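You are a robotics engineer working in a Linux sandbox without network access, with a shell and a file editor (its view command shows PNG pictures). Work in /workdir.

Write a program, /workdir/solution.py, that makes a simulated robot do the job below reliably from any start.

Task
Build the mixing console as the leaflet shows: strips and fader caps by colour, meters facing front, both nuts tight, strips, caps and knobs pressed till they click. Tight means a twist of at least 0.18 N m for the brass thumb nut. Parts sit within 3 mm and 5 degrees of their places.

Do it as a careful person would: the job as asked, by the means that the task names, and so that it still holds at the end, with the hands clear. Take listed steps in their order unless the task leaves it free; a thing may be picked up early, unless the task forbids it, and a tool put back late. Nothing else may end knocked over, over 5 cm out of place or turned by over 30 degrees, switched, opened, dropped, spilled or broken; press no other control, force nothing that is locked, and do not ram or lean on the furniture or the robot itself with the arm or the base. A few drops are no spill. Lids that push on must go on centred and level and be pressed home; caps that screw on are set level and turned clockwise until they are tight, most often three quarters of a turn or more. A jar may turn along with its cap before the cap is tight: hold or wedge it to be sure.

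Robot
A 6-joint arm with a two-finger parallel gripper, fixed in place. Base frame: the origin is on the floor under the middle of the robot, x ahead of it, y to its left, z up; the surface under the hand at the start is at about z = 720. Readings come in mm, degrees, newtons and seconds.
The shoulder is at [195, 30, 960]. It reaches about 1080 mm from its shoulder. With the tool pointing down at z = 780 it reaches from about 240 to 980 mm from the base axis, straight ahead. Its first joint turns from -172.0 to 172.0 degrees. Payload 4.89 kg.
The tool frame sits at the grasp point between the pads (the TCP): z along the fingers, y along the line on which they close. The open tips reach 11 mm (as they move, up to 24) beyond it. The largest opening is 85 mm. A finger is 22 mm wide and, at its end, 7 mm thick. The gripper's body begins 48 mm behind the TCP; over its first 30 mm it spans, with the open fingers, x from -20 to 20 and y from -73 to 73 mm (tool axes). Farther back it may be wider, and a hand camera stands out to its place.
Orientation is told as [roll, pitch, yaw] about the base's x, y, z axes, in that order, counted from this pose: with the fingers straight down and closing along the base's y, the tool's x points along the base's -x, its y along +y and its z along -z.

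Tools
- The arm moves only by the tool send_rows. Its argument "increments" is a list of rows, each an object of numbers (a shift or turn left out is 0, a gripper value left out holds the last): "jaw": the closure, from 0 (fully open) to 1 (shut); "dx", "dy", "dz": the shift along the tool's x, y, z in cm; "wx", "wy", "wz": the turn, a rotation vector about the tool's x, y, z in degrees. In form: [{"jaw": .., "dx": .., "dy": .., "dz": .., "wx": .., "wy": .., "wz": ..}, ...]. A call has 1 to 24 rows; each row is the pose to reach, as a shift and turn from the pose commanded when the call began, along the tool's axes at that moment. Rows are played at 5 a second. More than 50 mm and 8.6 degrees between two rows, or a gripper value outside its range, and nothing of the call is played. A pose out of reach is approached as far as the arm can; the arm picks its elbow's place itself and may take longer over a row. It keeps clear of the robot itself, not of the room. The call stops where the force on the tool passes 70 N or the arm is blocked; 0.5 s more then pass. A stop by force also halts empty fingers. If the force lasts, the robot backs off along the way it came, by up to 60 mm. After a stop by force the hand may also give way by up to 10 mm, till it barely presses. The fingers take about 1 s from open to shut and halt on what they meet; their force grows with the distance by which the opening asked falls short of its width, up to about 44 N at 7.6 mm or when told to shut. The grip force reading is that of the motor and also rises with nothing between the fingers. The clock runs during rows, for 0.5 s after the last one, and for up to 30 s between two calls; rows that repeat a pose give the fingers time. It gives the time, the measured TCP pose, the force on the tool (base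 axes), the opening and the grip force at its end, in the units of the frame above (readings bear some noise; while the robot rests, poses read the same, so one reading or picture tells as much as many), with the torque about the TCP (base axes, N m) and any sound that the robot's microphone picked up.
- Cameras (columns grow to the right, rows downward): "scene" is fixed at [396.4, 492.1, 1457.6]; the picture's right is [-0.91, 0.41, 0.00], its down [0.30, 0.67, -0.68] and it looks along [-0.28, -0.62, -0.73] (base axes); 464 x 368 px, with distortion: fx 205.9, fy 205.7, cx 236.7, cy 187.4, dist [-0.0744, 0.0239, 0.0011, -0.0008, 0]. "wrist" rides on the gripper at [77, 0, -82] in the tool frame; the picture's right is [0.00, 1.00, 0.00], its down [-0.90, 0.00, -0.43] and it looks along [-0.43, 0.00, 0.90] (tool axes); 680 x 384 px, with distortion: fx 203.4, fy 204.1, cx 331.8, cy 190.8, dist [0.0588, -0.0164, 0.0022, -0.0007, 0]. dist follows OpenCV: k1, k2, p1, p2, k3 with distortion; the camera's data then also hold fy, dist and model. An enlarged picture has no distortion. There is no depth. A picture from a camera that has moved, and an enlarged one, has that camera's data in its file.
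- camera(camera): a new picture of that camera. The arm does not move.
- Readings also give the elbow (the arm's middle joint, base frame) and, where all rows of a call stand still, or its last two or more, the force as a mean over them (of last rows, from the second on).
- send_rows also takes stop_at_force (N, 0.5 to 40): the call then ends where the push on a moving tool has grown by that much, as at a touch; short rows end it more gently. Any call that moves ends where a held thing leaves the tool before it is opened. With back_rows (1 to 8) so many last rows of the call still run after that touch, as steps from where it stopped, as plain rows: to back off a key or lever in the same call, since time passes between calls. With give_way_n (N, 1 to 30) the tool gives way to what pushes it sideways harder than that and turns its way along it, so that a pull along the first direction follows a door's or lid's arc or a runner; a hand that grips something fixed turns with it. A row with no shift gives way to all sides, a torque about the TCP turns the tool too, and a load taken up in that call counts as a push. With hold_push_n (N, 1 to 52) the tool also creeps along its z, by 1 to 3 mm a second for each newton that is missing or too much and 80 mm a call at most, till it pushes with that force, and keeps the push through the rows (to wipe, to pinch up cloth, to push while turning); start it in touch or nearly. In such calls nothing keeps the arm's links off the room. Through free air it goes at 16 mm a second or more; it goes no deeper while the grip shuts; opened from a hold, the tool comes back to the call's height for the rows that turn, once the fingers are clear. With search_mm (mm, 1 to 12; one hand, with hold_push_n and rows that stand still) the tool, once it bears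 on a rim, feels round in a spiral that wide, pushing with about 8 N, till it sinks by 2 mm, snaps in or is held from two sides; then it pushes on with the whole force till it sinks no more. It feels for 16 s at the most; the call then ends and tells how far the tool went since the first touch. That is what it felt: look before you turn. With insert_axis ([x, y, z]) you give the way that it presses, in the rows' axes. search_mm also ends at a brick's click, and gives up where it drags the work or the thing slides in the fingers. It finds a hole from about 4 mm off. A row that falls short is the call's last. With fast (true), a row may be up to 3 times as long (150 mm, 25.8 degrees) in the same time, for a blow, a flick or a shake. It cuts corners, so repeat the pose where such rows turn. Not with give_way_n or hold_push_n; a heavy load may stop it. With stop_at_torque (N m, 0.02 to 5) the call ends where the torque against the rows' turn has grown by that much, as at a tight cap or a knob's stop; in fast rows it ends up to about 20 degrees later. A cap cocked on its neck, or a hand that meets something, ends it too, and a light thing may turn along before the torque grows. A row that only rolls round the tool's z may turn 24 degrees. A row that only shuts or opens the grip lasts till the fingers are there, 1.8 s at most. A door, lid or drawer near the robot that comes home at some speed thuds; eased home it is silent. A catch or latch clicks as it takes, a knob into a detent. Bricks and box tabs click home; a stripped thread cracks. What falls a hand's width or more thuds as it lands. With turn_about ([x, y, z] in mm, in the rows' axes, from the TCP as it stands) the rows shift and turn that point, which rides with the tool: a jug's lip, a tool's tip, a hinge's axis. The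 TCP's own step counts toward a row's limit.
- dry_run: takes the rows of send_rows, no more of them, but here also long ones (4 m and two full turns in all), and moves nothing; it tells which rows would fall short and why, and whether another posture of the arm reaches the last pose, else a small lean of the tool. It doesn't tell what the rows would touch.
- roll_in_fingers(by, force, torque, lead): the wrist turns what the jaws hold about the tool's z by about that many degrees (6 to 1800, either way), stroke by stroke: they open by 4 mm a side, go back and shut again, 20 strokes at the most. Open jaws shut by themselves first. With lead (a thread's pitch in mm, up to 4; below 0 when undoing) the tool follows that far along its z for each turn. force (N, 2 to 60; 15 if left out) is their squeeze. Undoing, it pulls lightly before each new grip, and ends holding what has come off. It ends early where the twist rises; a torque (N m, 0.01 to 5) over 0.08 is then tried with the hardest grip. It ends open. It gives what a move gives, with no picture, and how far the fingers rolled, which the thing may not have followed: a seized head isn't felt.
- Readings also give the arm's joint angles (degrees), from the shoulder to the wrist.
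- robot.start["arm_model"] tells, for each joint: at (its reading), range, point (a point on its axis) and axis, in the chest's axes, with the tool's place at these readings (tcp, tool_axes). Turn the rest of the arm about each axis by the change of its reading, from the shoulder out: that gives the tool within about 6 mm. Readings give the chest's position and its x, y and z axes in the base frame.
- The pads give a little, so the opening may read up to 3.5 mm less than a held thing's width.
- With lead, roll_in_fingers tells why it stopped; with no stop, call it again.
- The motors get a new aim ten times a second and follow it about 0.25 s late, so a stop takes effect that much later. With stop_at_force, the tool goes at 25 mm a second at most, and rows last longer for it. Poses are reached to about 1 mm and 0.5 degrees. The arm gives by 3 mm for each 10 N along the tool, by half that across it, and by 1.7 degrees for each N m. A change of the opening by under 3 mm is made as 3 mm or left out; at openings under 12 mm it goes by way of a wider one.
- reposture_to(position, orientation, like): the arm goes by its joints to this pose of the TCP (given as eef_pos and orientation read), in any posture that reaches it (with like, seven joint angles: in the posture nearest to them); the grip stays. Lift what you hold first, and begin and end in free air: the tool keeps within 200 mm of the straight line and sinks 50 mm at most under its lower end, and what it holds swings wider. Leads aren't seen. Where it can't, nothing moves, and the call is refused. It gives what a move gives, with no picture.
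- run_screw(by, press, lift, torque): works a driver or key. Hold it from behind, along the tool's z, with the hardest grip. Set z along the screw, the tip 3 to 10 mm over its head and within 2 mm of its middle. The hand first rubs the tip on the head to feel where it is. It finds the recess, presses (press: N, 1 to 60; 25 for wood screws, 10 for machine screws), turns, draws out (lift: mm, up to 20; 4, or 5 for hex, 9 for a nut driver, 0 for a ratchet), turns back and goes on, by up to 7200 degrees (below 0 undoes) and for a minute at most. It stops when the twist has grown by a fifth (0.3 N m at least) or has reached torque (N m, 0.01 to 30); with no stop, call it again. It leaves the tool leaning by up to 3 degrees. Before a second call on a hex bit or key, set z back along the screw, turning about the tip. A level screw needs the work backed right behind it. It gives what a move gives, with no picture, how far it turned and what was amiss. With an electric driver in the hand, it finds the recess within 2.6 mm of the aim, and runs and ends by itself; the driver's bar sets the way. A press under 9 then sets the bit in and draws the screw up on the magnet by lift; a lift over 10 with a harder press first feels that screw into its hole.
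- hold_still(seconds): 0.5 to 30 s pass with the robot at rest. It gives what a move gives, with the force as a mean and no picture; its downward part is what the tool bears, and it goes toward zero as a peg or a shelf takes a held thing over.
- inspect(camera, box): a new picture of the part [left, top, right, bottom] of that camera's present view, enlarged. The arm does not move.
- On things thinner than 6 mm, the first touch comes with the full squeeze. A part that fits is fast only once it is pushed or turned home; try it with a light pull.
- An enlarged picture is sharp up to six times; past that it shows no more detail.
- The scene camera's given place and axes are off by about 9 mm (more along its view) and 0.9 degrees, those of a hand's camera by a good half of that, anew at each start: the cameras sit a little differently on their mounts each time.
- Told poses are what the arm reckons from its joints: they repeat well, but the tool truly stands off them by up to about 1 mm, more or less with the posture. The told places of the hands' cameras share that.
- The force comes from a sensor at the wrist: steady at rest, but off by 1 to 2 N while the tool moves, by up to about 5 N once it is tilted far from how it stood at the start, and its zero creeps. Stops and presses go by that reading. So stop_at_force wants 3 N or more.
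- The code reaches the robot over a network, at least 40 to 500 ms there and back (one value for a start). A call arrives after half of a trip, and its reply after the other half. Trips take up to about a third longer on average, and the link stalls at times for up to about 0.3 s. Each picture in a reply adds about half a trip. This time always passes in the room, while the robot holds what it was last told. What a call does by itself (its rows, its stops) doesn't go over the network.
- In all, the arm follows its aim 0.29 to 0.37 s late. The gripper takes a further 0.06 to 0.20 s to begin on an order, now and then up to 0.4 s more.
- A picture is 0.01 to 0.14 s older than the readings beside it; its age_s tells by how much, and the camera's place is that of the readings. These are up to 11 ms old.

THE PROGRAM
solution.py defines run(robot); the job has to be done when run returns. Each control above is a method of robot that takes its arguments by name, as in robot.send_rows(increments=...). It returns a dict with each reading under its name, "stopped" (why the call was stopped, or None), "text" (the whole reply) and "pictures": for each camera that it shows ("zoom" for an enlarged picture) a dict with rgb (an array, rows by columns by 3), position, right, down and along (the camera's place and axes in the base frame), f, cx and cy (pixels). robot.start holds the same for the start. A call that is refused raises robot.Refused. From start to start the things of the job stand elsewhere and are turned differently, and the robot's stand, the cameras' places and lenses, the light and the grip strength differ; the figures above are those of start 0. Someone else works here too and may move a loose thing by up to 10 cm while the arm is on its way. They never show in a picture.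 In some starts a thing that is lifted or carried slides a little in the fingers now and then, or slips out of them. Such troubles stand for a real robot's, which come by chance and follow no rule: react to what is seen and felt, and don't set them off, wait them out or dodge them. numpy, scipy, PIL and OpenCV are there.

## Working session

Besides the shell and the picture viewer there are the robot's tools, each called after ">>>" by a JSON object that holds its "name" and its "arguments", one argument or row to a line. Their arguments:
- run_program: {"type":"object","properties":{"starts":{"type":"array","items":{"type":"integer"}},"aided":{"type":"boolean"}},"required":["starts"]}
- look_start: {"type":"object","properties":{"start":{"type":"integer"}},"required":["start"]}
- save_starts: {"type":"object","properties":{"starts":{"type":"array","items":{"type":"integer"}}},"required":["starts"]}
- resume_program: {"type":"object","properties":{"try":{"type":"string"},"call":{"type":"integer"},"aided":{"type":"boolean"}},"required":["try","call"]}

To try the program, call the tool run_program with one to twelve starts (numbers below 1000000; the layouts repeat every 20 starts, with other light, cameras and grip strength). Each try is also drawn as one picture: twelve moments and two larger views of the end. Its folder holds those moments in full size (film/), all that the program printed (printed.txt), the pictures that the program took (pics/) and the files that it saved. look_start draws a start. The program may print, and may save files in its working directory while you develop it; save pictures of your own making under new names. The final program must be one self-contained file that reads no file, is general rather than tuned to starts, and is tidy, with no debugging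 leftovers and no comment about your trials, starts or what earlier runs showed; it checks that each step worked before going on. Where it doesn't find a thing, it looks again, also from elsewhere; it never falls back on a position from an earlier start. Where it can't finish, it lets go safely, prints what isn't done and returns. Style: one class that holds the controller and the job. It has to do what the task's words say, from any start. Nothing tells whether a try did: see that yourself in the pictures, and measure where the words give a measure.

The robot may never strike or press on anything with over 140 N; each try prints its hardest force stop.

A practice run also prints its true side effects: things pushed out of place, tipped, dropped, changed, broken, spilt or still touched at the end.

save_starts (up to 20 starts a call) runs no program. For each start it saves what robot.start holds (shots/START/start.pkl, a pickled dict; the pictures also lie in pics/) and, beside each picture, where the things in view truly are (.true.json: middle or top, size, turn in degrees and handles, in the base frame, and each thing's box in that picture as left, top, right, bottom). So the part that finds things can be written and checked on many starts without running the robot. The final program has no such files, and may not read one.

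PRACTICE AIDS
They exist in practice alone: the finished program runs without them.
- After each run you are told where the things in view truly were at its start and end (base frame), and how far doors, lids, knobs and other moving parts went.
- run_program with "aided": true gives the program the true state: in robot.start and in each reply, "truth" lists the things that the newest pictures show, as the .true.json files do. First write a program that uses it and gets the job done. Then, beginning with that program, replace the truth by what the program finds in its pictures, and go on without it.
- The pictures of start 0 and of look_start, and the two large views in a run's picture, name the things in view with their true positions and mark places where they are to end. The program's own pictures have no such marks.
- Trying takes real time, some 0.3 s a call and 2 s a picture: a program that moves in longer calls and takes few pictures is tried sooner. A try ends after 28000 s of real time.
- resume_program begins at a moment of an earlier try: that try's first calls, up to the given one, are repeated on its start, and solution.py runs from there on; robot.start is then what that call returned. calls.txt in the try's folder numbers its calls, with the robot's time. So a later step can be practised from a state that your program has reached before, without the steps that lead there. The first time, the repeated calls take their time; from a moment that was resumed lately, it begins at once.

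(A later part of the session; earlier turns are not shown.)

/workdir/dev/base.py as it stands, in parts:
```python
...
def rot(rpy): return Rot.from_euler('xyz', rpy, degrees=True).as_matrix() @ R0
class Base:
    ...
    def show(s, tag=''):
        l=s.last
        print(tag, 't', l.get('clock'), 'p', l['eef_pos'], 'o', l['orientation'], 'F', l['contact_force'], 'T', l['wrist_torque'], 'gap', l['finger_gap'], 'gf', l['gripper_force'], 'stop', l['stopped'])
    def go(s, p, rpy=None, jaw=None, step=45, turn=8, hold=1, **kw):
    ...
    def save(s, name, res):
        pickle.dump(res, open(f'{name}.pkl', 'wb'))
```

>>> {"name": "run_program", "arguments": {
  "starts": [0],
  "aided": true
}}

```text
start 0: the program ran to its end; ended at 6 s after 6 calls; force stops 0; side effects: none; picture: runs/003_start0/film.png
truly, at the start (base frame, mm): meter bridge middle [747.0, -458.0, 769.0], turned -90.0 degrees; red channel strip middle [637.0, 115.0, 770.0], turned -90.0 degrees; yellow channel strip middle [649.0, 15.0, 770.0], turned -90.0 degrees; green channel strip middle [637.0, 215.0, 770.0], turned -90.0 degrees; blue channel strip middle [649.0, 65.0, 770.0], turned -90.0 degrees; white main strip middle [637.0, 165.0, 769.0], turned -90.0 degrees; brass thumb nut middle [682.0, -395.0, 755.0], turned -90.0 degrees; brass thumb nut middle [682.0, -465.0, 755.0], turned -90.0 degrees; red fader cap middle [565.0, -455.0, 754.0], turned -102.0 degrees; yellow fader cap middle [565.0, -355.0, 754.0], turned -96.0 degrees; green fader cap middle [565.0, -555.0, 754.0], turned -90.0 degrees; blue fader cap middle [565.0, -405.0, 754.0], turned -84.0 degrees; white fader cap middle [565.0, -505.0, 754.0], turned -78.0 degrees; gain knob middle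 [625.0, -360.0, 755.0], turned -90.0 degrees; gain knob middle [625.0, -410.0, 755.0], turned -40.0 degrees; gain knob middle [625.0, -460.0, 755.0], turned 10.0 degrees
truly, at the end (base frame, mm): meter bridge middle [747.0, -458.0, 769.0], turned -90.0 degrees; red channel strip middle [637.0, 115.0, 770.0], turned -90.0 degrees; yellow channel strip middle [649.0, 15.0, 770.0], turned -90.0 degrees; green channel strip middle [637.0, 215.0, 770.0], turned -90.0 degrees; blue channel strip middle [649.0, 65.0, 770.0], turned -90.0 degrees; white main strip middle [637.0, 165.0, 769.0], turned -90.0 degrees; brass thumb nut middle [682.0, -395.0, 755.0], turned -90.0 degrees; brass thumb nut middle [682.0, -465.0, 755.0], turned -90.0 degrees; gain knob middle [625.0, -360.0, 755.0], turned -90.0 degrees; gain knob middle [625.0, -410.0, 755.0], turned -40.0 degrees; gain knob middle [625.0, -460.0, 755.0], turned 10.0 degrees; gain knob middle [625.0, -510.0, 755.0], turned 60.0 degrees; console frame middle [630.0, -170.0, 778.0], turned -90.0 degrees; green kit board middle [660.0, -170.0, 734.0], turned -90.0 degrees; leaflet middle [896.0, -170.0, 853.0], turned -90.0 degrees
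'yaw': -90.0, 'tilt': 0, 'foot_top_z': [748.0, 762.0]}, {'name': 'brass thumb nut', 'centre': [682.0, -465.0, 755.0], 'size': [28.0, 28.0, 14.0], 'yaw': -90.0, 'tilt': 0, 'foot_top_z': [748.0, 762.0]}, {'name': 'red fader cap', 'centre': [565.0, -455.0, 754.0], 'size': [14.0, 22.0, 13.0], 'yaw': -102.0, 'tilt': 0, 'foot_top_z': [748.0, 761.0]}, {'name': 'yellow fader cap', 'centre': [565.0, -355.0, 754.0], 'size': [14.0, 22.0, 13.0], 'yaw': -96.0, 'tilt': 0, 'foot_top_z': [748.0, 761.0]}, {'name': 'green fader cap', 'centre': [565.0, -555.0, 754.0], 'size': [14.0, 22.0, 13.0], 'yaw': -90.0, 'tilt': 0, 'foot_top_z': [748.0, 761.0]}, {'name': 'blue fader cap', 'centre': [565.0, -405.0, 754.0], 'size': [14.0, 22.0, 13.0], 'yaw': -84.0, 'tilt': 0, 'foot_top_z': [748.0, 761.0]}, {'name': 'white fader cap', 'centre': [565.0, -505.0, 754.0], 'size': [14.0, 22.0, 13.0], 'yaw': -78.0, 'tilt': 0, 'foot_top_z': [748.0, 761.0]}, {'name': 'gain knob', 'centre': [625.0, -360.0, 755.0], 'size': [16.0, 16.0, 15.0], 'yaw': -90.0, 'tilt': 0, 'foot_top_z': [748.0, 763.0]}, {'name': 'gain knob', 'centre': [625.0, -410.0, 755.0], 'size': [16.0, 16.0, 15.0], 'yaw': -40.0, 'tilt': 0, 'foot_top_z': [748.0, 763.0]}, {'name': 'gain knob', 'centre': [625.0, -460.0, 755.0], 'size': [16.0, 16.0, 15.0], 'yaw': 10.0, 'tilt': 0, 'foot_top_z': [748.0, 763.0]}]
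clock: 2.9
eef_pos: [599.6, -169.7, 999.5]
orientation: [0.0, 0.0, 0.0]
contact_force: [-0.1, -0.8, 1.2]
wrist_torque: [0.11, -0.02, 0.0]
finger_gap: 85.1
gripper_force: 0.0
joint angles: [-31.1, 11.1, 0.0, 99.1, 110.2, 90.0, -31.2]
elbow: [133.9, -36.0, 1377.1]
joints allow a turn about the tool's z of: [200.0, -140.0]
chest position: [0.0, 0.1, 960.0]
chest axes: [[1.0, 0.0001, 0.0], [-0.0001, 1.0, 0.0], [0.0, 0.0, 1.0]]
dict_keys([])
taken
1.98 times; it has an f, cx and cy of its own
{'position': array([ 522.4, -169.4, 1081.6]), 'right': array([-1.3e-03,  1.0e+00,  3.0e-04]), 'down': array([0.9027, 0.001 , 0.4303]), 'along': array([ 4.303e-01,  9.000e-04, -9.027e-01]), 'f': 403.1, 'cx': 343.2, 'cy': 80.4, 'age_s': 0.023, 'rgb': (385, 680, 3)}
 t 5.5 p [640.2, -169.7, 1000.0] o [-0.1, -35.1, 0.0] F [0.0, -0.3, -0.1] T [-0.01, 0.07, 0.01] gap 85.1 gf 0.0 stop None
{'position': array([ 530.1, -169.8, 1022.9]), 'right': array([-3.e-04,  1.e+00, -4.e-04]), 'down': array([4.917e-01, 4.000e-04, 8.707e-01]), 'along': array([ 8.707e-01,  1.000e-04, -4.917e-01]), 'f': 320.2, 'cx': 327.6, 'cy': 216.7, 'age_s': 0.029, 'rgb': (385, 680, 3)}
```

```bash
cd /workdir; ls -R runs/003_start0; cat runs/003_start0/calls.txt; head -c 600 runs/003_start0/printed.txt; echo; python3 -c "
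import json,glob
seen=set()
for f in sorted(glob.glob('runs/003_start0/pics/*.true.json')):
  for t in json.load(open(f))['things']:
    if t['name'] not in seen: seen.add(t['name']); print(t)
" | grep -v -e cap -e knob -e strip
```

```text
runs/003_start0:
calls.txt
film
film.png
pics
printed.txt
solution.py

runs/003_start0/film:
00_0s.png
01_0s.png
02_0s.png
03_6s.png
04_6s.png
05_6s.png
06_6s.png
07_6s.png
08_6s.png
09_6s.png
10_6s.png
11_6s.png

runs/003_start0/pics:
000_scene.json
000_scene.png
000_wrist.json
000_wrist.png
002_wrist.json
002_wrist.png
003_zoom.json
003_zoom.png
006_wrist.json
006_wrist.png
007_zoom.json
007_zoom.png
1 2.9 s send_rows
2 3.1 s camera
3 3.4 s inspect
4 5.5 s send_rows
5 5.8 s camera
6 6.1 s inspect
/workdir/runs/003_start0 ['.link', 'solution.py', 'printed.txt', 'pics']
[{'name': 'meter bridge', 'centre': [747.0, -458.0, 769.0], 'size': [242.0, 38.0, 42.0], 'yaw': -90.0, 'tilt': 0, 'foot_top_z': [748.0, 790.0]}, {'name': 'red channel strip', 'centre': [637.0, 115.0, 770.0], 'size': [32.0, 130.0, 44.0], 'yaw': -90.0, 'tilt': 0, 'foot_top_z': [748.0, 792.0]}, {'name': 'yellow channel strip', 'centre': [649.0, 15.0, 770.0], 'size': [32.0, 130.0, 44.0], 'yaw': -90.0, 'tilt': 0, 'foot_top_z': [748.0, 792.0]}, {'name': 'green channel strip', 'centre': [637.0, 215.0, 770.0], 'size': [32.0, 130.
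```

View /workdir/runs/003_start0/pics/007_zoom.png

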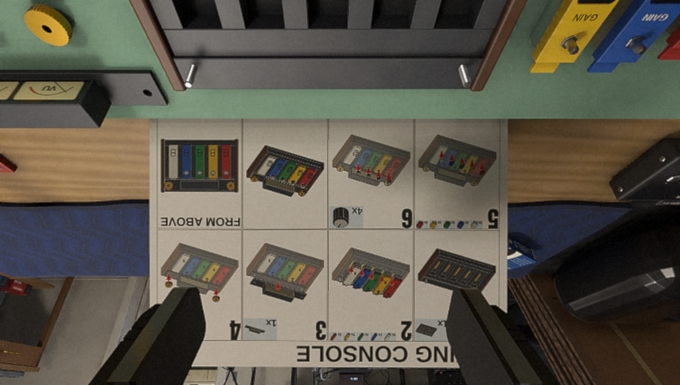

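View /workdir/runs/003_start0/pics/002_wrist.png

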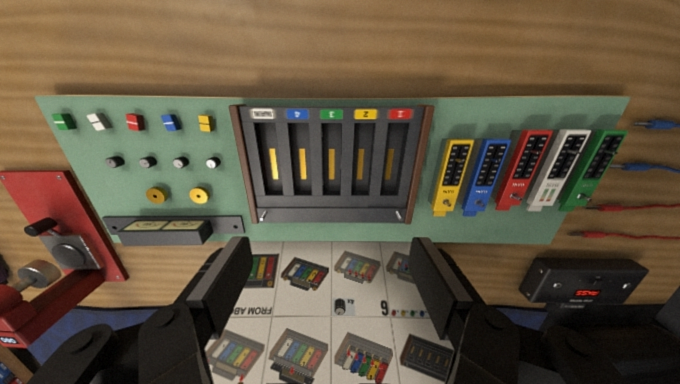

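View /workdir/runs/003_start0/film.png

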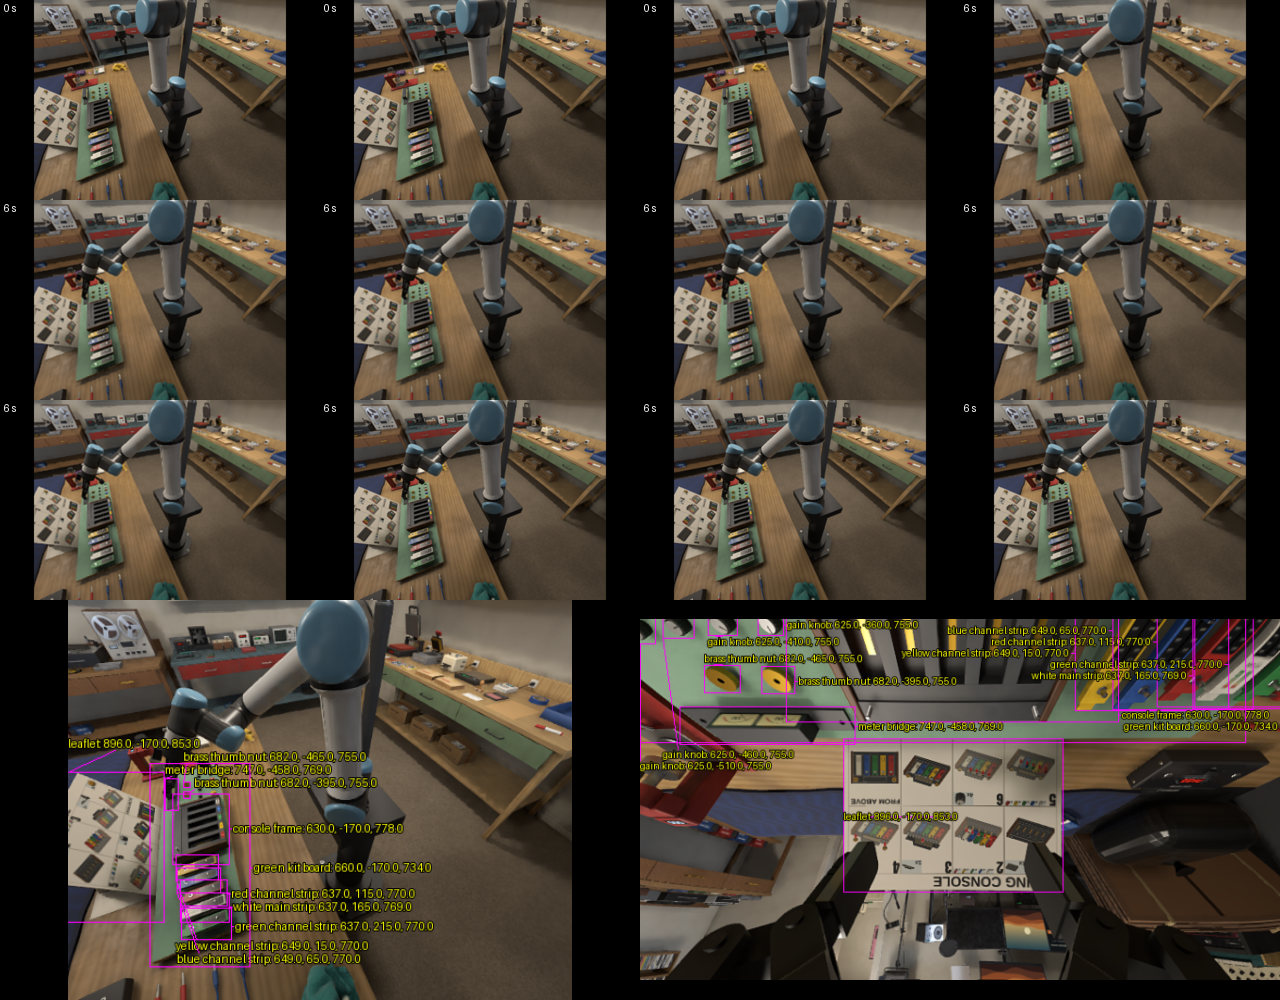

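```bash
cd /workdir; cat >> dev/base.py <<'EOF'
    def zoom(s, P, half, name=None, cam='wrist'):
        """enlarged picture around the base point P, half width in mm"""
        if cam == 'wrist':
            R = rot(s.last['orientation']); p = np.array(s.last['eef_pos'])
            c = p + R @ [77, 0, -82]; A = np.array([R @ [0, 1, 0], R @ [-0.9028, 0, -0.4301], R @ [-0.4301, 0, 0.9028]])
            q = A @ (np.array(P, float) - c); x, y = q[:2] / q[2]; r2 = x * x + y * y; k = 1 + .0588 * r2 - .0164 * r2 * r2
            u, v = 331.8 + 203.4 * x * k, 190.8 + 204.1 * y * k; h = 203.4 * half / q[2]
        box = [int(max(0, u - h)), int(max(0, v - h * .565)), int(min(680, u + h)), int(min(384, v + h * .565))]
        r = s.r.inspect(camera=cam, box=box)
        if name: s.save(name, r)
        return r
EOF
cat > dev/e2.py <<'EOF'
def run(robot):
    b = Base(robot)
    r = b.go([600, -170, 1000], [0, 0, 0])
    r = b.go([700, -170, 1020], [0, -35, 0]); b.show()
    r = robot.camera(camera='wrist'); b.save('v0', r)
    for t in r['truth']:
        if t['name'] in ('console frame', 'green kit board', 'leaflet'): print(t)
    r = b.go([760, -170, 1030], [0, -45, 0]); b.show()
    r = robot.camera(camera='wrist'); b.save('v1', r)
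    for j, (x, z) in enumerate([(915, 890), (850, 790)]):
        for i in range(4):
            b.zoom([x, -170 + 150 - 100 * i, z], 95, f'l{j}{i}')
    b.go([660, -170, 900], [0, 0, 0]); b.show()
    r = robot.camera(camera='wrist'); b.save('f0', r)
    b.zoom([630, -170, 780], 170, 'f1')
    b.zoom([630, -90, 780], 70, 'f2')
    b.zoom([700, -70, 790], 50, 'f3')
    b.go([660, 115, 900], [0, 0, 0]); b.show()
    b.zoom([640, 115, 780], 150, 's1')
    b.go([560, 115, 860], [0, -20, 0]); b.show()
    b.zoom([640, 115, 780], 150, 's2')
    b.go([640, -60, 900], [0, 0, 90]); b.show()
    b.go([640, -60, 880], [25, 0, 90]); b.show()
    b.zoom([640, 15, 770], 90, 's3')
    b.go([640, -300, 900], [0, 0, 0]); b.show()
    b.go([640, -455, 870], [0, 0, 0]); b.show()
    r = robot.camera(camera='wrist'); b.save('p0', r)
    b.zoom([600, -455, 755], 130, 'p1')
    b.zoom([720, -455, 765], 140, 'p2')
    b.zoom([595, -430, 755], 60, 'p3')
    b.go([540, -455, 830], [0, -20, 0]); b.show()
    b.zoom([590, -430, 755], 60, 'p4')
    b.zoom([700, -400, 755], 80, 'p5')
    b.go([540, -455, 950], [0, 0, 0]); b.show()
EOF
cat dev/base.py dev/e2.py > solution.py
```

```text
(no output)
```

>>> {"name": "run_program", "arguments": {
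  "starts": [0],
  "aided": true
}}

```text
start 0: the program ran to its end; ended at 34 s after 35 calls; force stops 0; side effects: none; picture: runs/004_start0/film.png
truly, at the start (base frame, mm): meter bridge middle [747.0, -458.0, 769.0], turned -90.0 degrees; red channel strip middle [637.0, 115.0, 770.0], turned -90.0 degrees; yellow channel strip middle [649.0, 15.0, 770.0], turned -90.0 degrees; green channel strip middle [637.0, 215.0, 770.0], turned -90.0 degrees; blue channel strip middle [649.0, 65.0, 770.0], turned -90.0 degrees; white main strip middle [637.0, 165.0, 769.0], turned -90.0 degrees; brass thumb nut middle [682.0, -395.0, 755.0], turned -90.0 degrees; brass thumb nut middle [682.0, -465.0, 755.0], turned -90.0 degrees; red fader cap middle [565.0, -455.0, 754.0], turned -102.0 degrees; yellow fader cap middle [565.0, -355.0, 754.0], turned -96.0 degrees; green fader cap middle [565.0, -555.0, 754.0], turned -90.0 degrees; blue fader cap middle [565.0, -405.0, 754.0], turned -84.0 degrees; white fader cap middle [565.0, -505.0, 754.0], turned -78.0 degrees; gain knob middle [625.0, -360.0, 755.0], turned -90.0 degrees; gain knob middle [625.0, -410.0, 755.0], turned -40.0 degrees; gain knob middle [625.0, -460.0, 755.0], turned 10.0 degrees
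truly, at the end (base frame, mm): meter bridge middle [747.0, -458.0, 769.0], turned -90.0 degrees; red channel strip middle [637.0, 115.0, 770.0], turned -90.0 degrees; yellow channel strip middle [649.0, 15.0, 770.0], turned -90.0 degrees; green channel strip middle [637.0, 215.0, 770.0], turned -90.0 degrees; blue channel strip middle [649.0, 65.0, 770.0], turned -90.0 degrees; white main strip middle [637.0, 165.0, 769.0], turned -90.0 degrees; brass thumb nut middle [682.0, -395.0, 755.0], turned -90.0 degrees; brass thumb nut middle [682.0, -465.0, 755.0], turned -90.0 degrees; red fader cap middle [565.0, -455.0, 754.0], turned -102.0 degrees; yellow fader cap middle [565.0, -355.0, 754.0], turned -96.0 degrees; green fader cap middle [565.0, -555.0, 754.0], turned -90.0 degrees; blue fader cap middle [565.0, -405.0, 754.0], turned -84.0 degrees; white fader cap middle [565.0, -505.0, 754.0], turned -78.0 degrees; gain knob middle [625.0, -360.0, 755.0], turned -90.0 degrees; gain knob middle [625.0, -410.0, 755.0], turned -40.0 degrees; gain knob middle [625.0, -460.0, 755.0], turned 10.0 degrees
 t 4.9 p [699.6, -169.9, 1019.4] o [0.2, -35.1, -0.1] F [0.3, -0.4, -0.5] T [0.01, 0.07, 0.02] gap 85.1 gf 0.1 stop None
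{'name': 'console frame', 'centre': [630.0, -170.0, 778.0], 'size': [268.0, 184.0, 59.0], 'yaw': -90.0, 'tilt': 0, 'foot_top_z': [748.0, 807.0]}
{'name': 'green kit board', 'centre': [660.0, -170.0, 734.0], 'size': [840.0, 260.0, 28.0], 'yaw': -90.0, 'tilt': 0, 'foot_top_z': [720.0, 748.0]}
{'name': 'leaflet', 'centre': [896.0, -170.0, 853.0], 'size': [420.0, 193.0, 265.0], 'yaw': -90.0, 'tilt': 0, 'foot_top_z': [720.0, 985.0]}
 t 6.6 p [760.0, -169.5, 1030.0] o [-0.1, -44.7, 0.0] F [0.3, 0.7, -0.2] T [-0.11, 0.11, -0.09] gap 85.1 gf 0.1 stop None
 t 11.6 p [659.5, -170.3, 900.3] o [-0.3, 0.0, 0.1] F [0.1, -0.8, 0.0] T [0.12, 0.02, 0.01] gap 85.1 gf 0.0 stop None
 t 15.3 p [660.0, 115.3, 899.7] o [-0.3, 0.0, 0.1] F [-0.2, -1.1, 0.0] T [0.15, -0.03, -0.01] gap 85.1 gf 0.2 stop None
 t 17.2 p [559.7, 115.2, 860.1] o [-0.2, -20.0, 0.2] F [0.6, 0.1, -0.5] T [-0.04, 0.1, -0.02] gap 85.1 gf 0.1 stop None
 t 21.0 p [640.1, -60.5, 899.7] o [0.0, -0.2, 89.9] F [-0.7, -0.8, 0.3] T [0.11, -0.1, -0.01] gap 85.1 gf 0.1 stop None
 t 22.8 p [639.7, -59.7, 880.5] o [25.0, 0.1, 89.9] F [-1.8, -2.4, 0.2] T [0.33, -0.26, -0.11] gap 85.1 gf 0.2 stop None
 t 26.5 p [640.2, -299.9, 899.9] o [0.0, 0.1, 0.1] F [-0.5, -0.4, 0.2] T [0.06, -0.07, 0.0] gap 85.1 gf 0.1 stop None
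 t 28.3 p [639.5, -455.5, 870.0] o [0.1, 0.1, 0.1] F [0.2, -1.3, 0.0] T [0.18, 0.04, 0.0] gap 85.1 gf 0.1 stop None
 t 31.3 p [539.9, -455.3, 829.8] o [0.0, -19.9, 0.1] F [0.5, -0.4, 0.4] T [0.03, 0.13, 0.0] gap 85.1 gf 0.0 stop None
 t 33.5 p [540.1, -454.6, 950.5] o [0.0, 0.1, 0.1] F [-0.4, -1.0, -0.9] T [0.13, -0.06, 0.01] gap 85.1 gf 0.1 stop None
```

```bash
cd /workdir; cat > dev/mont.py <<'EOF'
import sys, pickle, cv2, numpy as np
def load(d, n):
    r = pickle.load(open(f'{d}/{n}.pkl', 'rb')); return list(r['pictures'].values())[0]
def montage(ims, cols, out, flip=True, w=680, h=385):
    T = []
    for im in ims:
        if flip: im = im[::-1, ::-1]
        k = min(w / im.shape[1], h / im.shape[0]); im = cv2.resize(np.ascontiguousarray(im), None, fx=k, fy=k, interpolation=cv2.INTER_CUBIC)
        c = np.zeros((h, w, 3), np.uint8); c[:im.shape[0], :im.shape[1]] = im[:h, :w]; T.append(c)
    while len(T) % cols: T.append(np.zeros((h, w, 3), np.uint8))
    cv2.imwrite(out, np.vstack([np.hstack(T[i:i + cols]) for i in range(0, len(T), cols)])[..., ::-1])
if __name__ == '__main__':
    d, cols, out = sys.argv[1], int(sys.argv[2]), sys.argv[3]
    montage([load(d, n)['rgb'] for n in sys.argv[4:]], cols, out)
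EOF
python3 dev/mont.py runs/004_start0 2 /tmp/a.png l00 l01 l02 l03 l10 l11 l12 l13;  python3 dev/mont.py runs/004_start0 2 /tmp/b.png f1 f2 f3 s1 s2 s3; python3 dev/mont.py runs/004_start0 2 /tmp/c.png p0 p1 p2 p3 p4 p5
```

```text
(no output)
```

View /tmp/a.png

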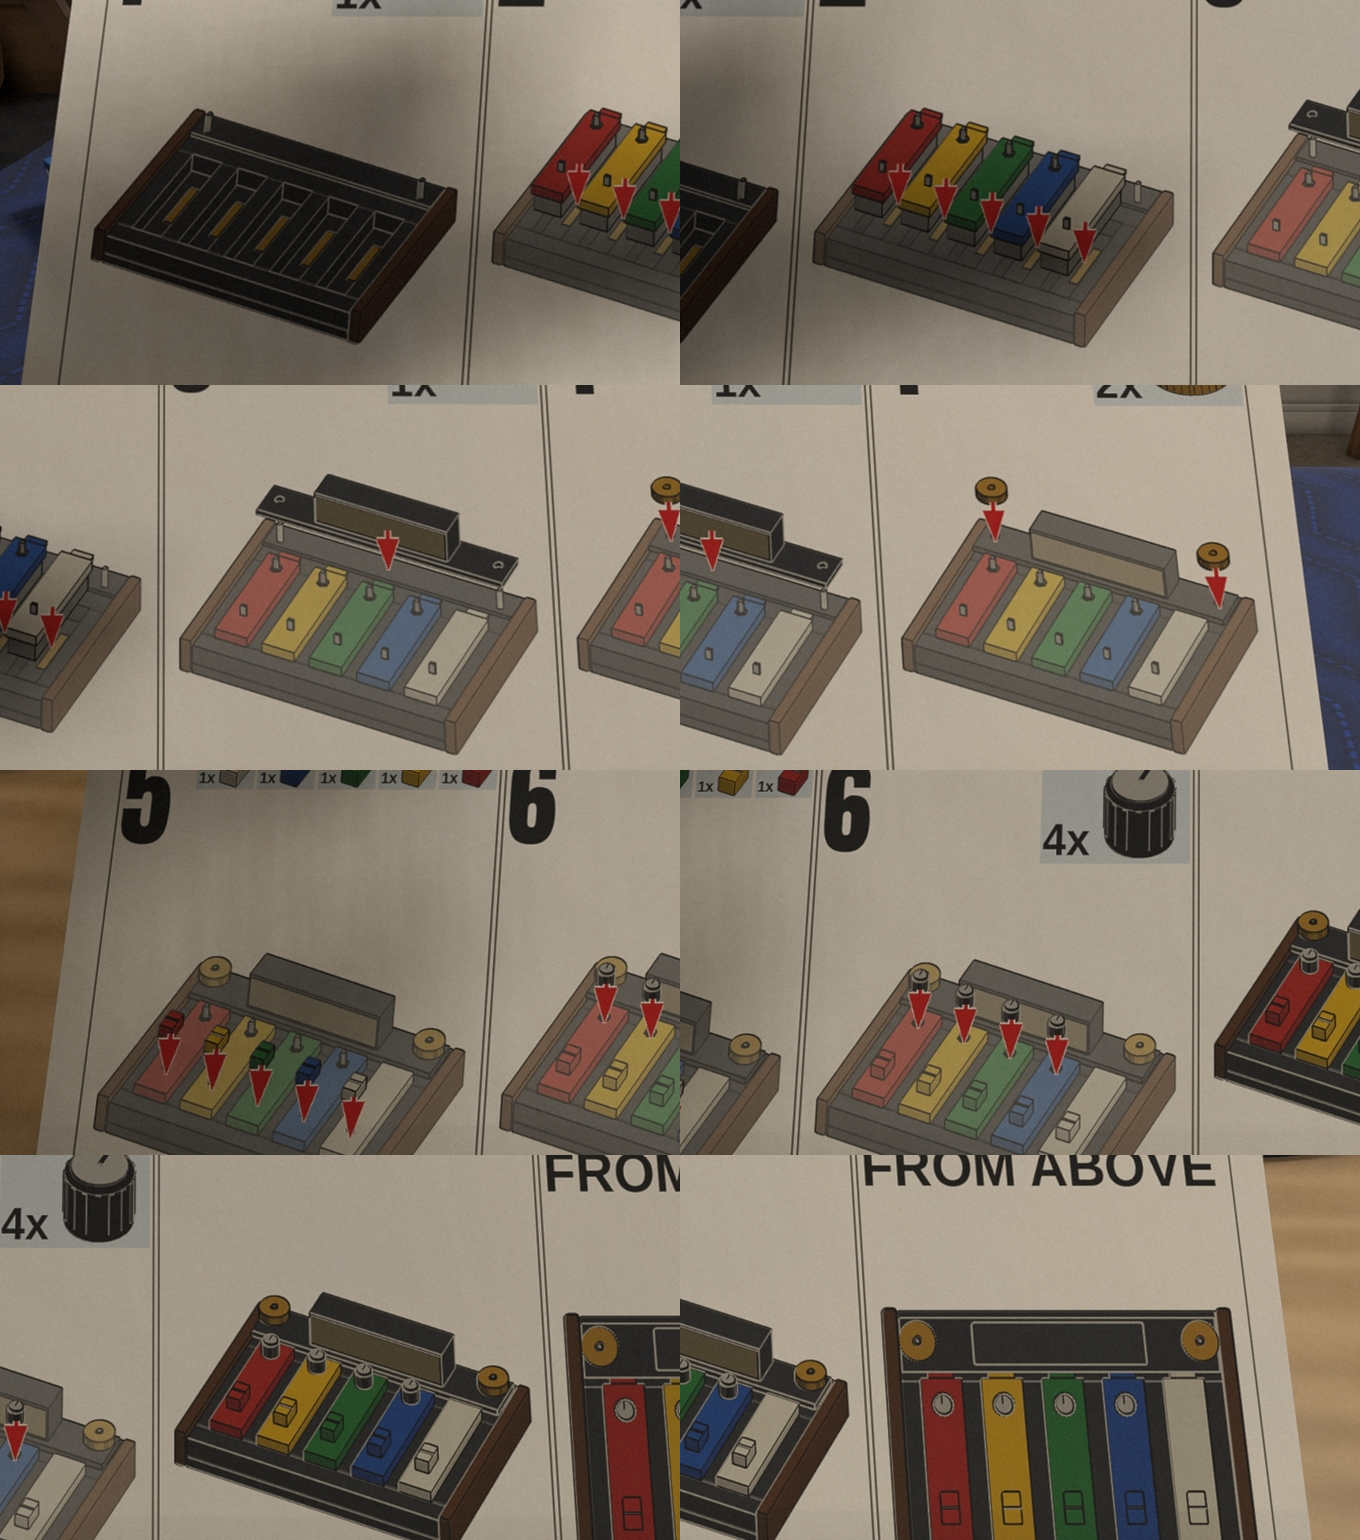

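View /tmp/b.png

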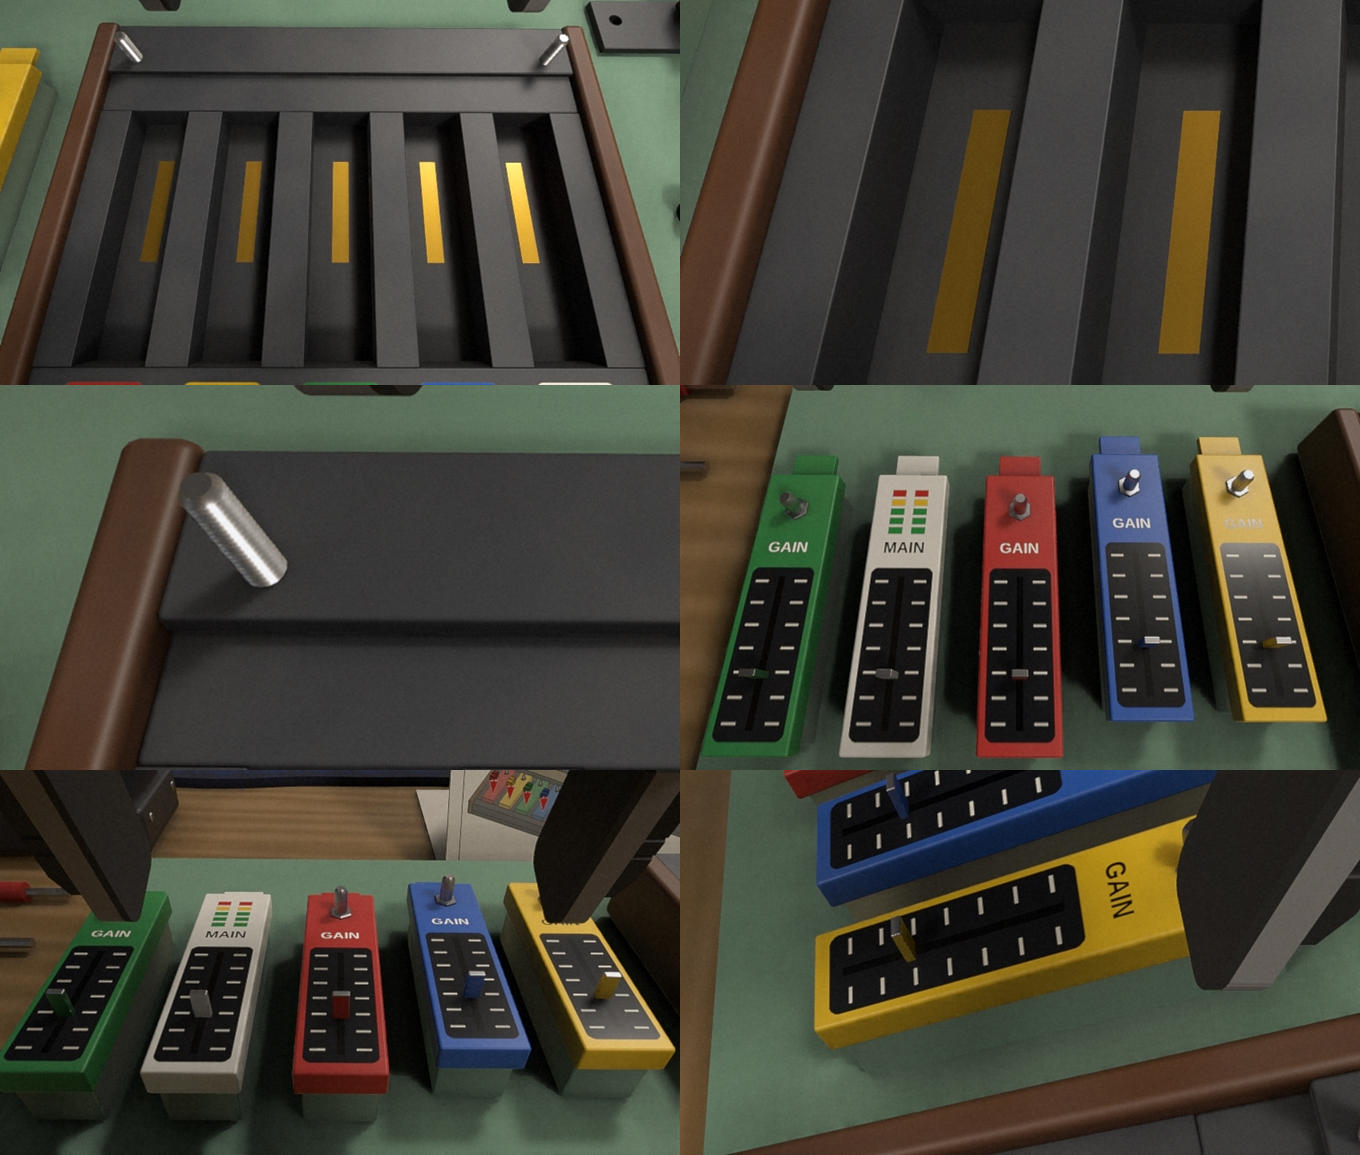

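View /tmp/c.png

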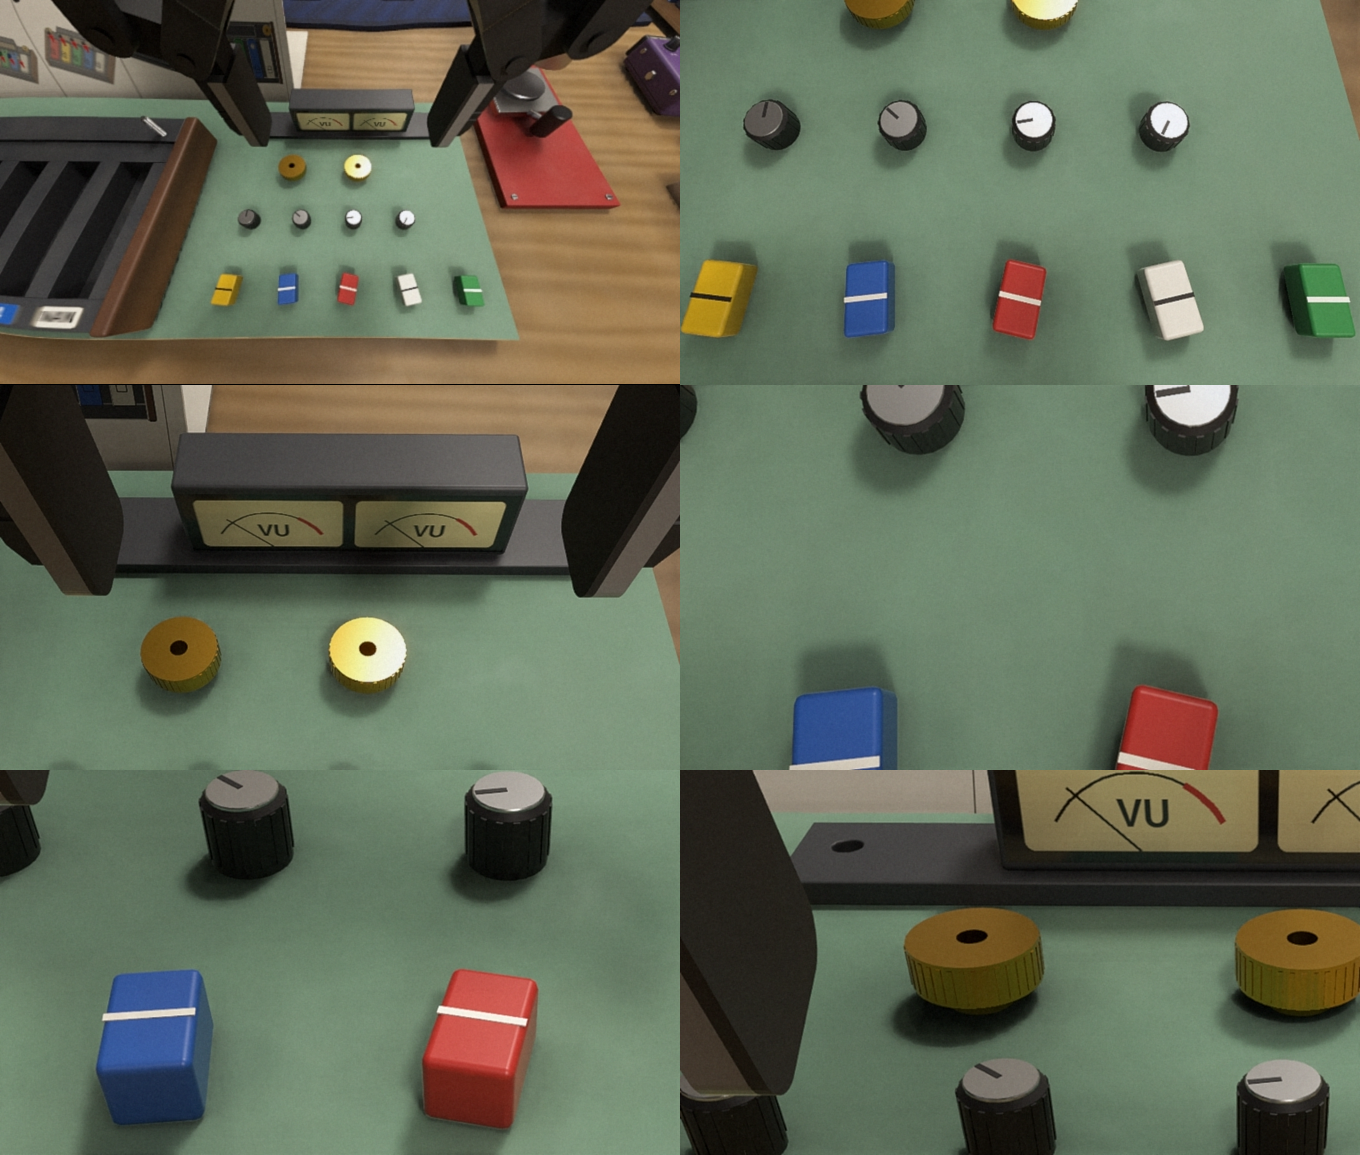

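```bash
cd /workdir; cat > dev/e3.py <<'EOF'
def run(robot):
    b = Base(robot)
    b.go([600, -170, 1000], [0, 0, 0])
    def look(P, yaw, tilt, dist, half, name):
        """camera looks at P from dist; tilt = tool pitch about its own y"""
        R = rot([0, tilt, yaw])
        v = R @ np.array([-0.30, 0, 0.954])
        c = np.array(P) - v * dist
        p = c - R @ [77, 0, -82]
        assert p[2] > 835, p
        b.go(p, [0, tilt, yaw], hold=2); b.show(name)
        b.zoom(P, half, name)
    F = [630, -170, 775]
    for i, (yaw, tilt, d) in enumerate([(0, 17, 260), (0, 0, 260), (0, -20, 260), (45, 0, 260), (90, 0, 260), (90, 17, 260), (135, 10, 260), (-45, 0, 260), (-90, 0, 260), (-90, -20, 260), (0, 10, 380)]):
        look(F, yaw, tilt, d, 190, f'F{i}')
    S = [643, 115, 778]
    for i, (yaw, tilt, d) in enumerate([(0, 17, 220), (0, -25, 220), (90, 0, 220), (-90, 0, 220)]):
        look(S, yaw, tilt, d, 140, f'S{i}')
    S = [637, 215, 770]
    for i, (yaw, tilt, d) in enumerate([(-90, -40, 220), (-90, 17, 200)]):
        look(S, yaw, tilt, d, 80, f'G{i}')
    b.go([640, -200, 950], [0, 0, 0])
    S = [747, -458, 765]
    for i, (yaw, tilt, d) in enumerate([(0, 17, 240), (0, -25, 240), (-70, 0, 240)]):
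        look(S, yaw, tilt, d, 140, f'B{i}')
    S = [625, -440, 755]
    for i, (yaw, tilt, d) in enumerate([(0, 17, 220), (0, -30, 220), (-90, 0, 220)]):
        look(S, yaw, tilt, d, 130, f'P{i}')
    b.go([600, -440, 900], [0, 0, 0])
    for j in (0, 0.5, 0.7, 0.85, 1):
        b.go([600, -440, 900], jaw=j, hold=6); b.show()
        b.save(f'J{int(j*100)}', robot.inspect(camera='wrist', box=[212, 195, 452, 330]))
EOF
cat dev/base.py dev/e3.py > solution.py
```

```text
(no output)
```

>>> {"name": "run_program", "arguments": {
  "starts": [0],
  "aided": true
}}

```text
start 0: the program ran to its end; ended at 99 s after 61 calls; force stops 0; side effects: none; picture: runs/005_start0/film.png
truly, at the start (base frame, mm): meter bridge middle [747.0, -458.0, 769.0], turned -90.0 degrees; red channel strip middle [637.0, 115.0, 770.0], turned -90.0 degrees; yellow channel strip middle [649.0, 15.0, 770.0], turned -90.0 degrees; green channel strip middle [637.0, 215.0, 770.0], turned -90.0 degrees; blue channel strip middle [649.0, 65.0, 770.0], turned -90.0 degrees; white main strip middle [637.0, 165.0, 769.0], turned -90.0 degrees; brass thumb nut middle [682.0, -395.0, 755.0], turned -90.0 degrees; brass thumb nut middle [682.0, -465.0, 755.0], turned -90.0 degrees; red fader cap middle [565.0, -455.0, 754.0], turned -102.0 degrees; yellow fader cap middle [565.0, -355.0, 754.0], turned -96.0 degrees; green fader cap middle [565.0, -555.0, 754.0], turned -90.0 degrees; blue fader cap middle [565.0, -405.0, 754.0], turned -84.0 degrees; white fader cap middle [565.0, -505.0, 754.0], turned -78.0 degrees; gain knob middle [625.0, -360.0, 755.0], turned -90.0 degrees; gain knob middle [625.0, -410.0, 755.0], turned -40.0 degrees; gain knob middle [625.0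, -460.0, 755.0], turned 10.0 degrees
truly, at the end (base frame, mm): meter bridge middle [747.0, -458.0, 769.0], turned -90.0 degrees; red channel strip middle [637.0, 115.0, 770.0], turned -90.0 degrees; yellow channel strip middle [649.0, 15.0, 770.0], turned -90.0 degrees; green channel strip middle [637.0, 215.0, 770.0], turned -90.0 degrees; blue channel strip middle [649.0, 65.0, 770.0], turned -90.0 degrees; white main strip middle [637.0, 165.0, 769.0], turned -90.0 degrees; brass thumb nut middle [682.0, -395.0, 755.0], turned -90.0 degrees; brass thumb nut middle [682.0, -465.0, 755.0], turned -90.0 degrees; red fader cap middle [565.0, -455.0, 754.0], turned -102.0 degrees; yellow fader cap middle [565.0, -355.0, 754.0], turned -96.0 degrees; green fader cap middle [565.0, -555.0, 754.0], turned -90.0 degrees; blue fader cap middle [565.0, -405.0, 754.0], turned -84.0 degrees; white fader cap middle [565.0, -505.0, 754.0], turned -78.0 degrees; gain knob middle [625.0, -360.0, 755.0], turned -90.0 degrees; gain knob middle [625.0, -410.0, 755.0], turned -40.0 degrees; gain knob middle [625.0, -460.0, 755.0], turned 10.0 degrees
0.11, -0.11, 0.02] gap 85.1 gf 0.1 stop None
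F8 t 29.5 p [629.5, -169.3, 940.6] o [0.0, -0.1, -89.9] F [-0.4, -0.9, 0.8] T [0.11, -0.06, 0.01] gap 85.1 gf 0.1 stop None
F9 t 31.7 p [630.0, -111.6, 930.9] o [0.1, -20.2, -90.0] F [0.1, -2.3, 0.7] T [0.32, 0.0, 0.05] gap 85.1 gf 0.0 stop None
F10 t 35.6 p [642.1, -170.3, 1057.2] o [0.1, 9.9, -0.2] F [-0.2, -1.2, 0.2] T [0.18, -0.04, -0.01] gap 85.1 gf 0.2 stop None
S0 t 38.7 p [690.4, 115.0, 896.5] o [0.1, 16.8, 0.1] F [-1.5, -2.0, 0.0] T [0.28, -0.22, -0.05] gap 85.1 gf 0.0 stop None
S1 t 41.4 p [598.7, 114.9, 898.7] o [0.1, -25.0, 0.0] F [-0.3, -0.3, -0.4] T [0.01, -0.01, 0.01] gap 85.1 gf 0.0 stop None
S2 t 45.4 p [643.1, 126.1, 905.8] o [0.0, -0.2, 89.9] F [-0.4, -0.4, 0.0] T [0.05, -0.05, 0.0] gap 85.1 gf 0.1 stop None
S3 t 52.6 p [643.3, 103.6, 905.7] o [-0.1, 0.1, -90.0] F [-0.2, -0.6, -0.2] T [0.07, -0.02, 0.01] gap 85.1 gf 0.0 stop None
G0 t 55.1 p [636.6, 289.0, 874.9] o [0.3, -40.1, -90.1] F [0.5, -3.5, 0.1] T [0.34, 0.06, 0.06] gap 85.1 gf 0.0 stop None
G1 t 58.3 p [637.5, 166.9, 869.1] o [0.0, 17.1, -89.8] F [-0.8, 0.2, 0.5] T [-0.04, -0.08, -0.07] gap 85.1 gf 0.1 stop None
B0 t 64.5 p [782.1, -438.4, 906.9] o [-0.3, 15.3, 0.1] F [-1.0, -0.8, 0.3] T [0.14, -0.17, 0.0] gap 85.1 gf 0.0 stop None
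B1 t 67.4 p [676.5, -438.1, 900.2] o [-0.5, -26.6, 0.1] F [0.2, -0.7, 0.5] T [0.06, 0.11, 0.04] gap 85.1 gf 0.0 stop None
B2 t 70.9 p [735.3, -443.1, 913.3] o [1.5, -0.8, -69.8] F [-0.3, -0.2, 0.1] T [0.02, -0.04, -0.02] gap 85.1 gf 0.1 stop None
P0 t 74.2 p [661.0, -420.7, 873.5] o [-0.3, 15.4, -0.1] F [-0.6, -1.2, 0.4] T [0.18, -0.11, -0.02] gap 85.1 gf 0.0 stop None
P1 t 76.9 p [558.1, -420.8, 867.6] o [-0.5, -31.6, 0.5] F [1.0, -0.1, 0.1] T [-0.02, 0.19, -0.01] gap 85.1 gf 0.2 stop None
P2 t 80.8 p [612.1, -431.3, 880.6] o [1.6, -0.4, -89.9] F [-0.5, -0.2, 0.2] T [0.02, -0.05, 0.0] gap 85.1 gf 0.0 stop None
 t 86.8 p [587.7, -420.3, 896.9] o [-0.1, -1.5, -0.1] F [-0.8, -1.7, 0.5] T [0.25, -0.09, 0.01] gap 85.1 gf 0.1 stop None
 t 90.0 p [586.6, -420.1, 897.2] o [-0.1, -1.5, -0.1] F [-0.3, -1.0, 0.2] T [0.15, -0.05, 0.01] gap 42.2 gf 0.0 stop None
 t 93.0 p [586.6, -420.1, 897.2] o [-0.1, -1.5, -0.1] F [-0.3, -0.8, 0.0] T [0.13, -0.03, 0.0] gap 25.3 gf 0.1 stop None
 t 95.9 p [586.6, -420.1, 897.2] o [-0.1, -1.5, -0.1] F [-0.3, -1.1, 0.3] T [0.16, -0.04, 0.0] gap 12.5 gf 0.1 stop None
 t 98.9 p [586.6, -420.1, 897.2] o [-0.1, -1.5, -0.1] F [-0.3, -0.5, 0.3] T [0.08, -0.03, 0.0] gap 0.0 gf 31.8 stop None
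```

```bash
cd /workdir; head -9 runs/005_start0/printed.txt; sed -n 34,42p runs/005_start0/calls.txt; python3 dev/mont.py runs/005_start0 3 /tmp/a.png F0 F2 F4 F9 G0 G1 B0 B1 B2 J0 J70 J100; python3 -c "
import pickle
for n in ['G0','G1','B0']:
  r=pickle.load(open(f'runs/005_start0/{n}.pkl','rb')); print(r.keys(), r['text'])"
```

```text
F0 t 4.7 p [677.4, -170.0, 933.5] o [0.0, 17.1, -0.1] F [-1.4, -1.4, 0.6] T [0.2, -0.23, -0.03] gap 85.1 gf 0.1 stop None
F1 t 6.9 p [628.8, -169.5, 941.3] o [0.0, 0.3, -0.1] F [-0.3, 0.1, -0.1] T [0.01, -0.03, -0.01] gap 85.1 gf 0.1 stop None
F2 t 8.9 p [572.0, -170.1, 930.3] o [-0.2, -19.9, 0.0] F [0.9, -0.9, 0.4] T [0.09, 0.18, 0.03] gap 85.1 gf 0.1 stop None
F3 t 11.9 p [629.1, -170.1, 941.0] o [0.1, 0.0, 45.0] F [-0.4, -1.6, 0.3] T [0.23, -0.07, 0.0] gap 85.1 gf 0.0 stop None
F4 t 14.6 p [629.4, -170.3, 940.8] o [0.1, -0.1, 89.9] F [-0.6, -0.8, 0.2] T [0.11, -0.06, 0.01] gap 85.1 gf 0.0 stop None
F5 t 16.7 p [629.9, -122.9, 933.8] o [-0.3, 16.8, 89.7] F [0.1, -1.7, 0.0] T [0.22, 0.01, 0.05] gap 85.1 gf 0.1 stop None
F6 t 19.4 p [610.2, -150.4, 938.4] o [0.1, 9.9, 134.9] F [0.2, -0.8, 0.5] T [0.11, 0.05, 0.03] gap 85.1 gf 0.1 stop None
F7 t 26.8 p [629.1, -169.0, 940.5] o [-0.1, 0.2, -45.0] F [-0.7, -0.8, 0.4] T [0.11, -0.11, 0.02] gap 85.1 gf 0.1 stop None
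F8 t 29.5 p [629.5, -169.3, 940.6] o [0.0, -0.1, -89.9] F [-0.4, -0.9, 0.8] T [0.11, -0.06, 0.01] gap 85.1 gf 0.1 stop None
34 55.1 s send_rows
35 55.4 s inspect
36 58.3 s send_rows
37 58.5 s inspect
38 62.0 s send_rows
39 64.5 s send_rows
40 64.7 s inspect
41 67.4 s send_rows
42 67.6 s inspect
dict_keys(['stopped', 'text', '4.57 times; it has an f, cx and cy of its own', 'truth', 'pictures']) 4.57 times; it has an f, cx and cy of its own
dict_keys(['stopped', 'text', '4.17 times; it has an f, cx and cy of its own', 'truth', 'pictures']) 4.17 times; it has an f, cx and cy of its own
dict_keys(['stopped', 'text', '2.90 times; it has an f, cx and cy of its own', 'truth', 'pictures']) 2.90 times; it has an f, cx and cy of its own
```

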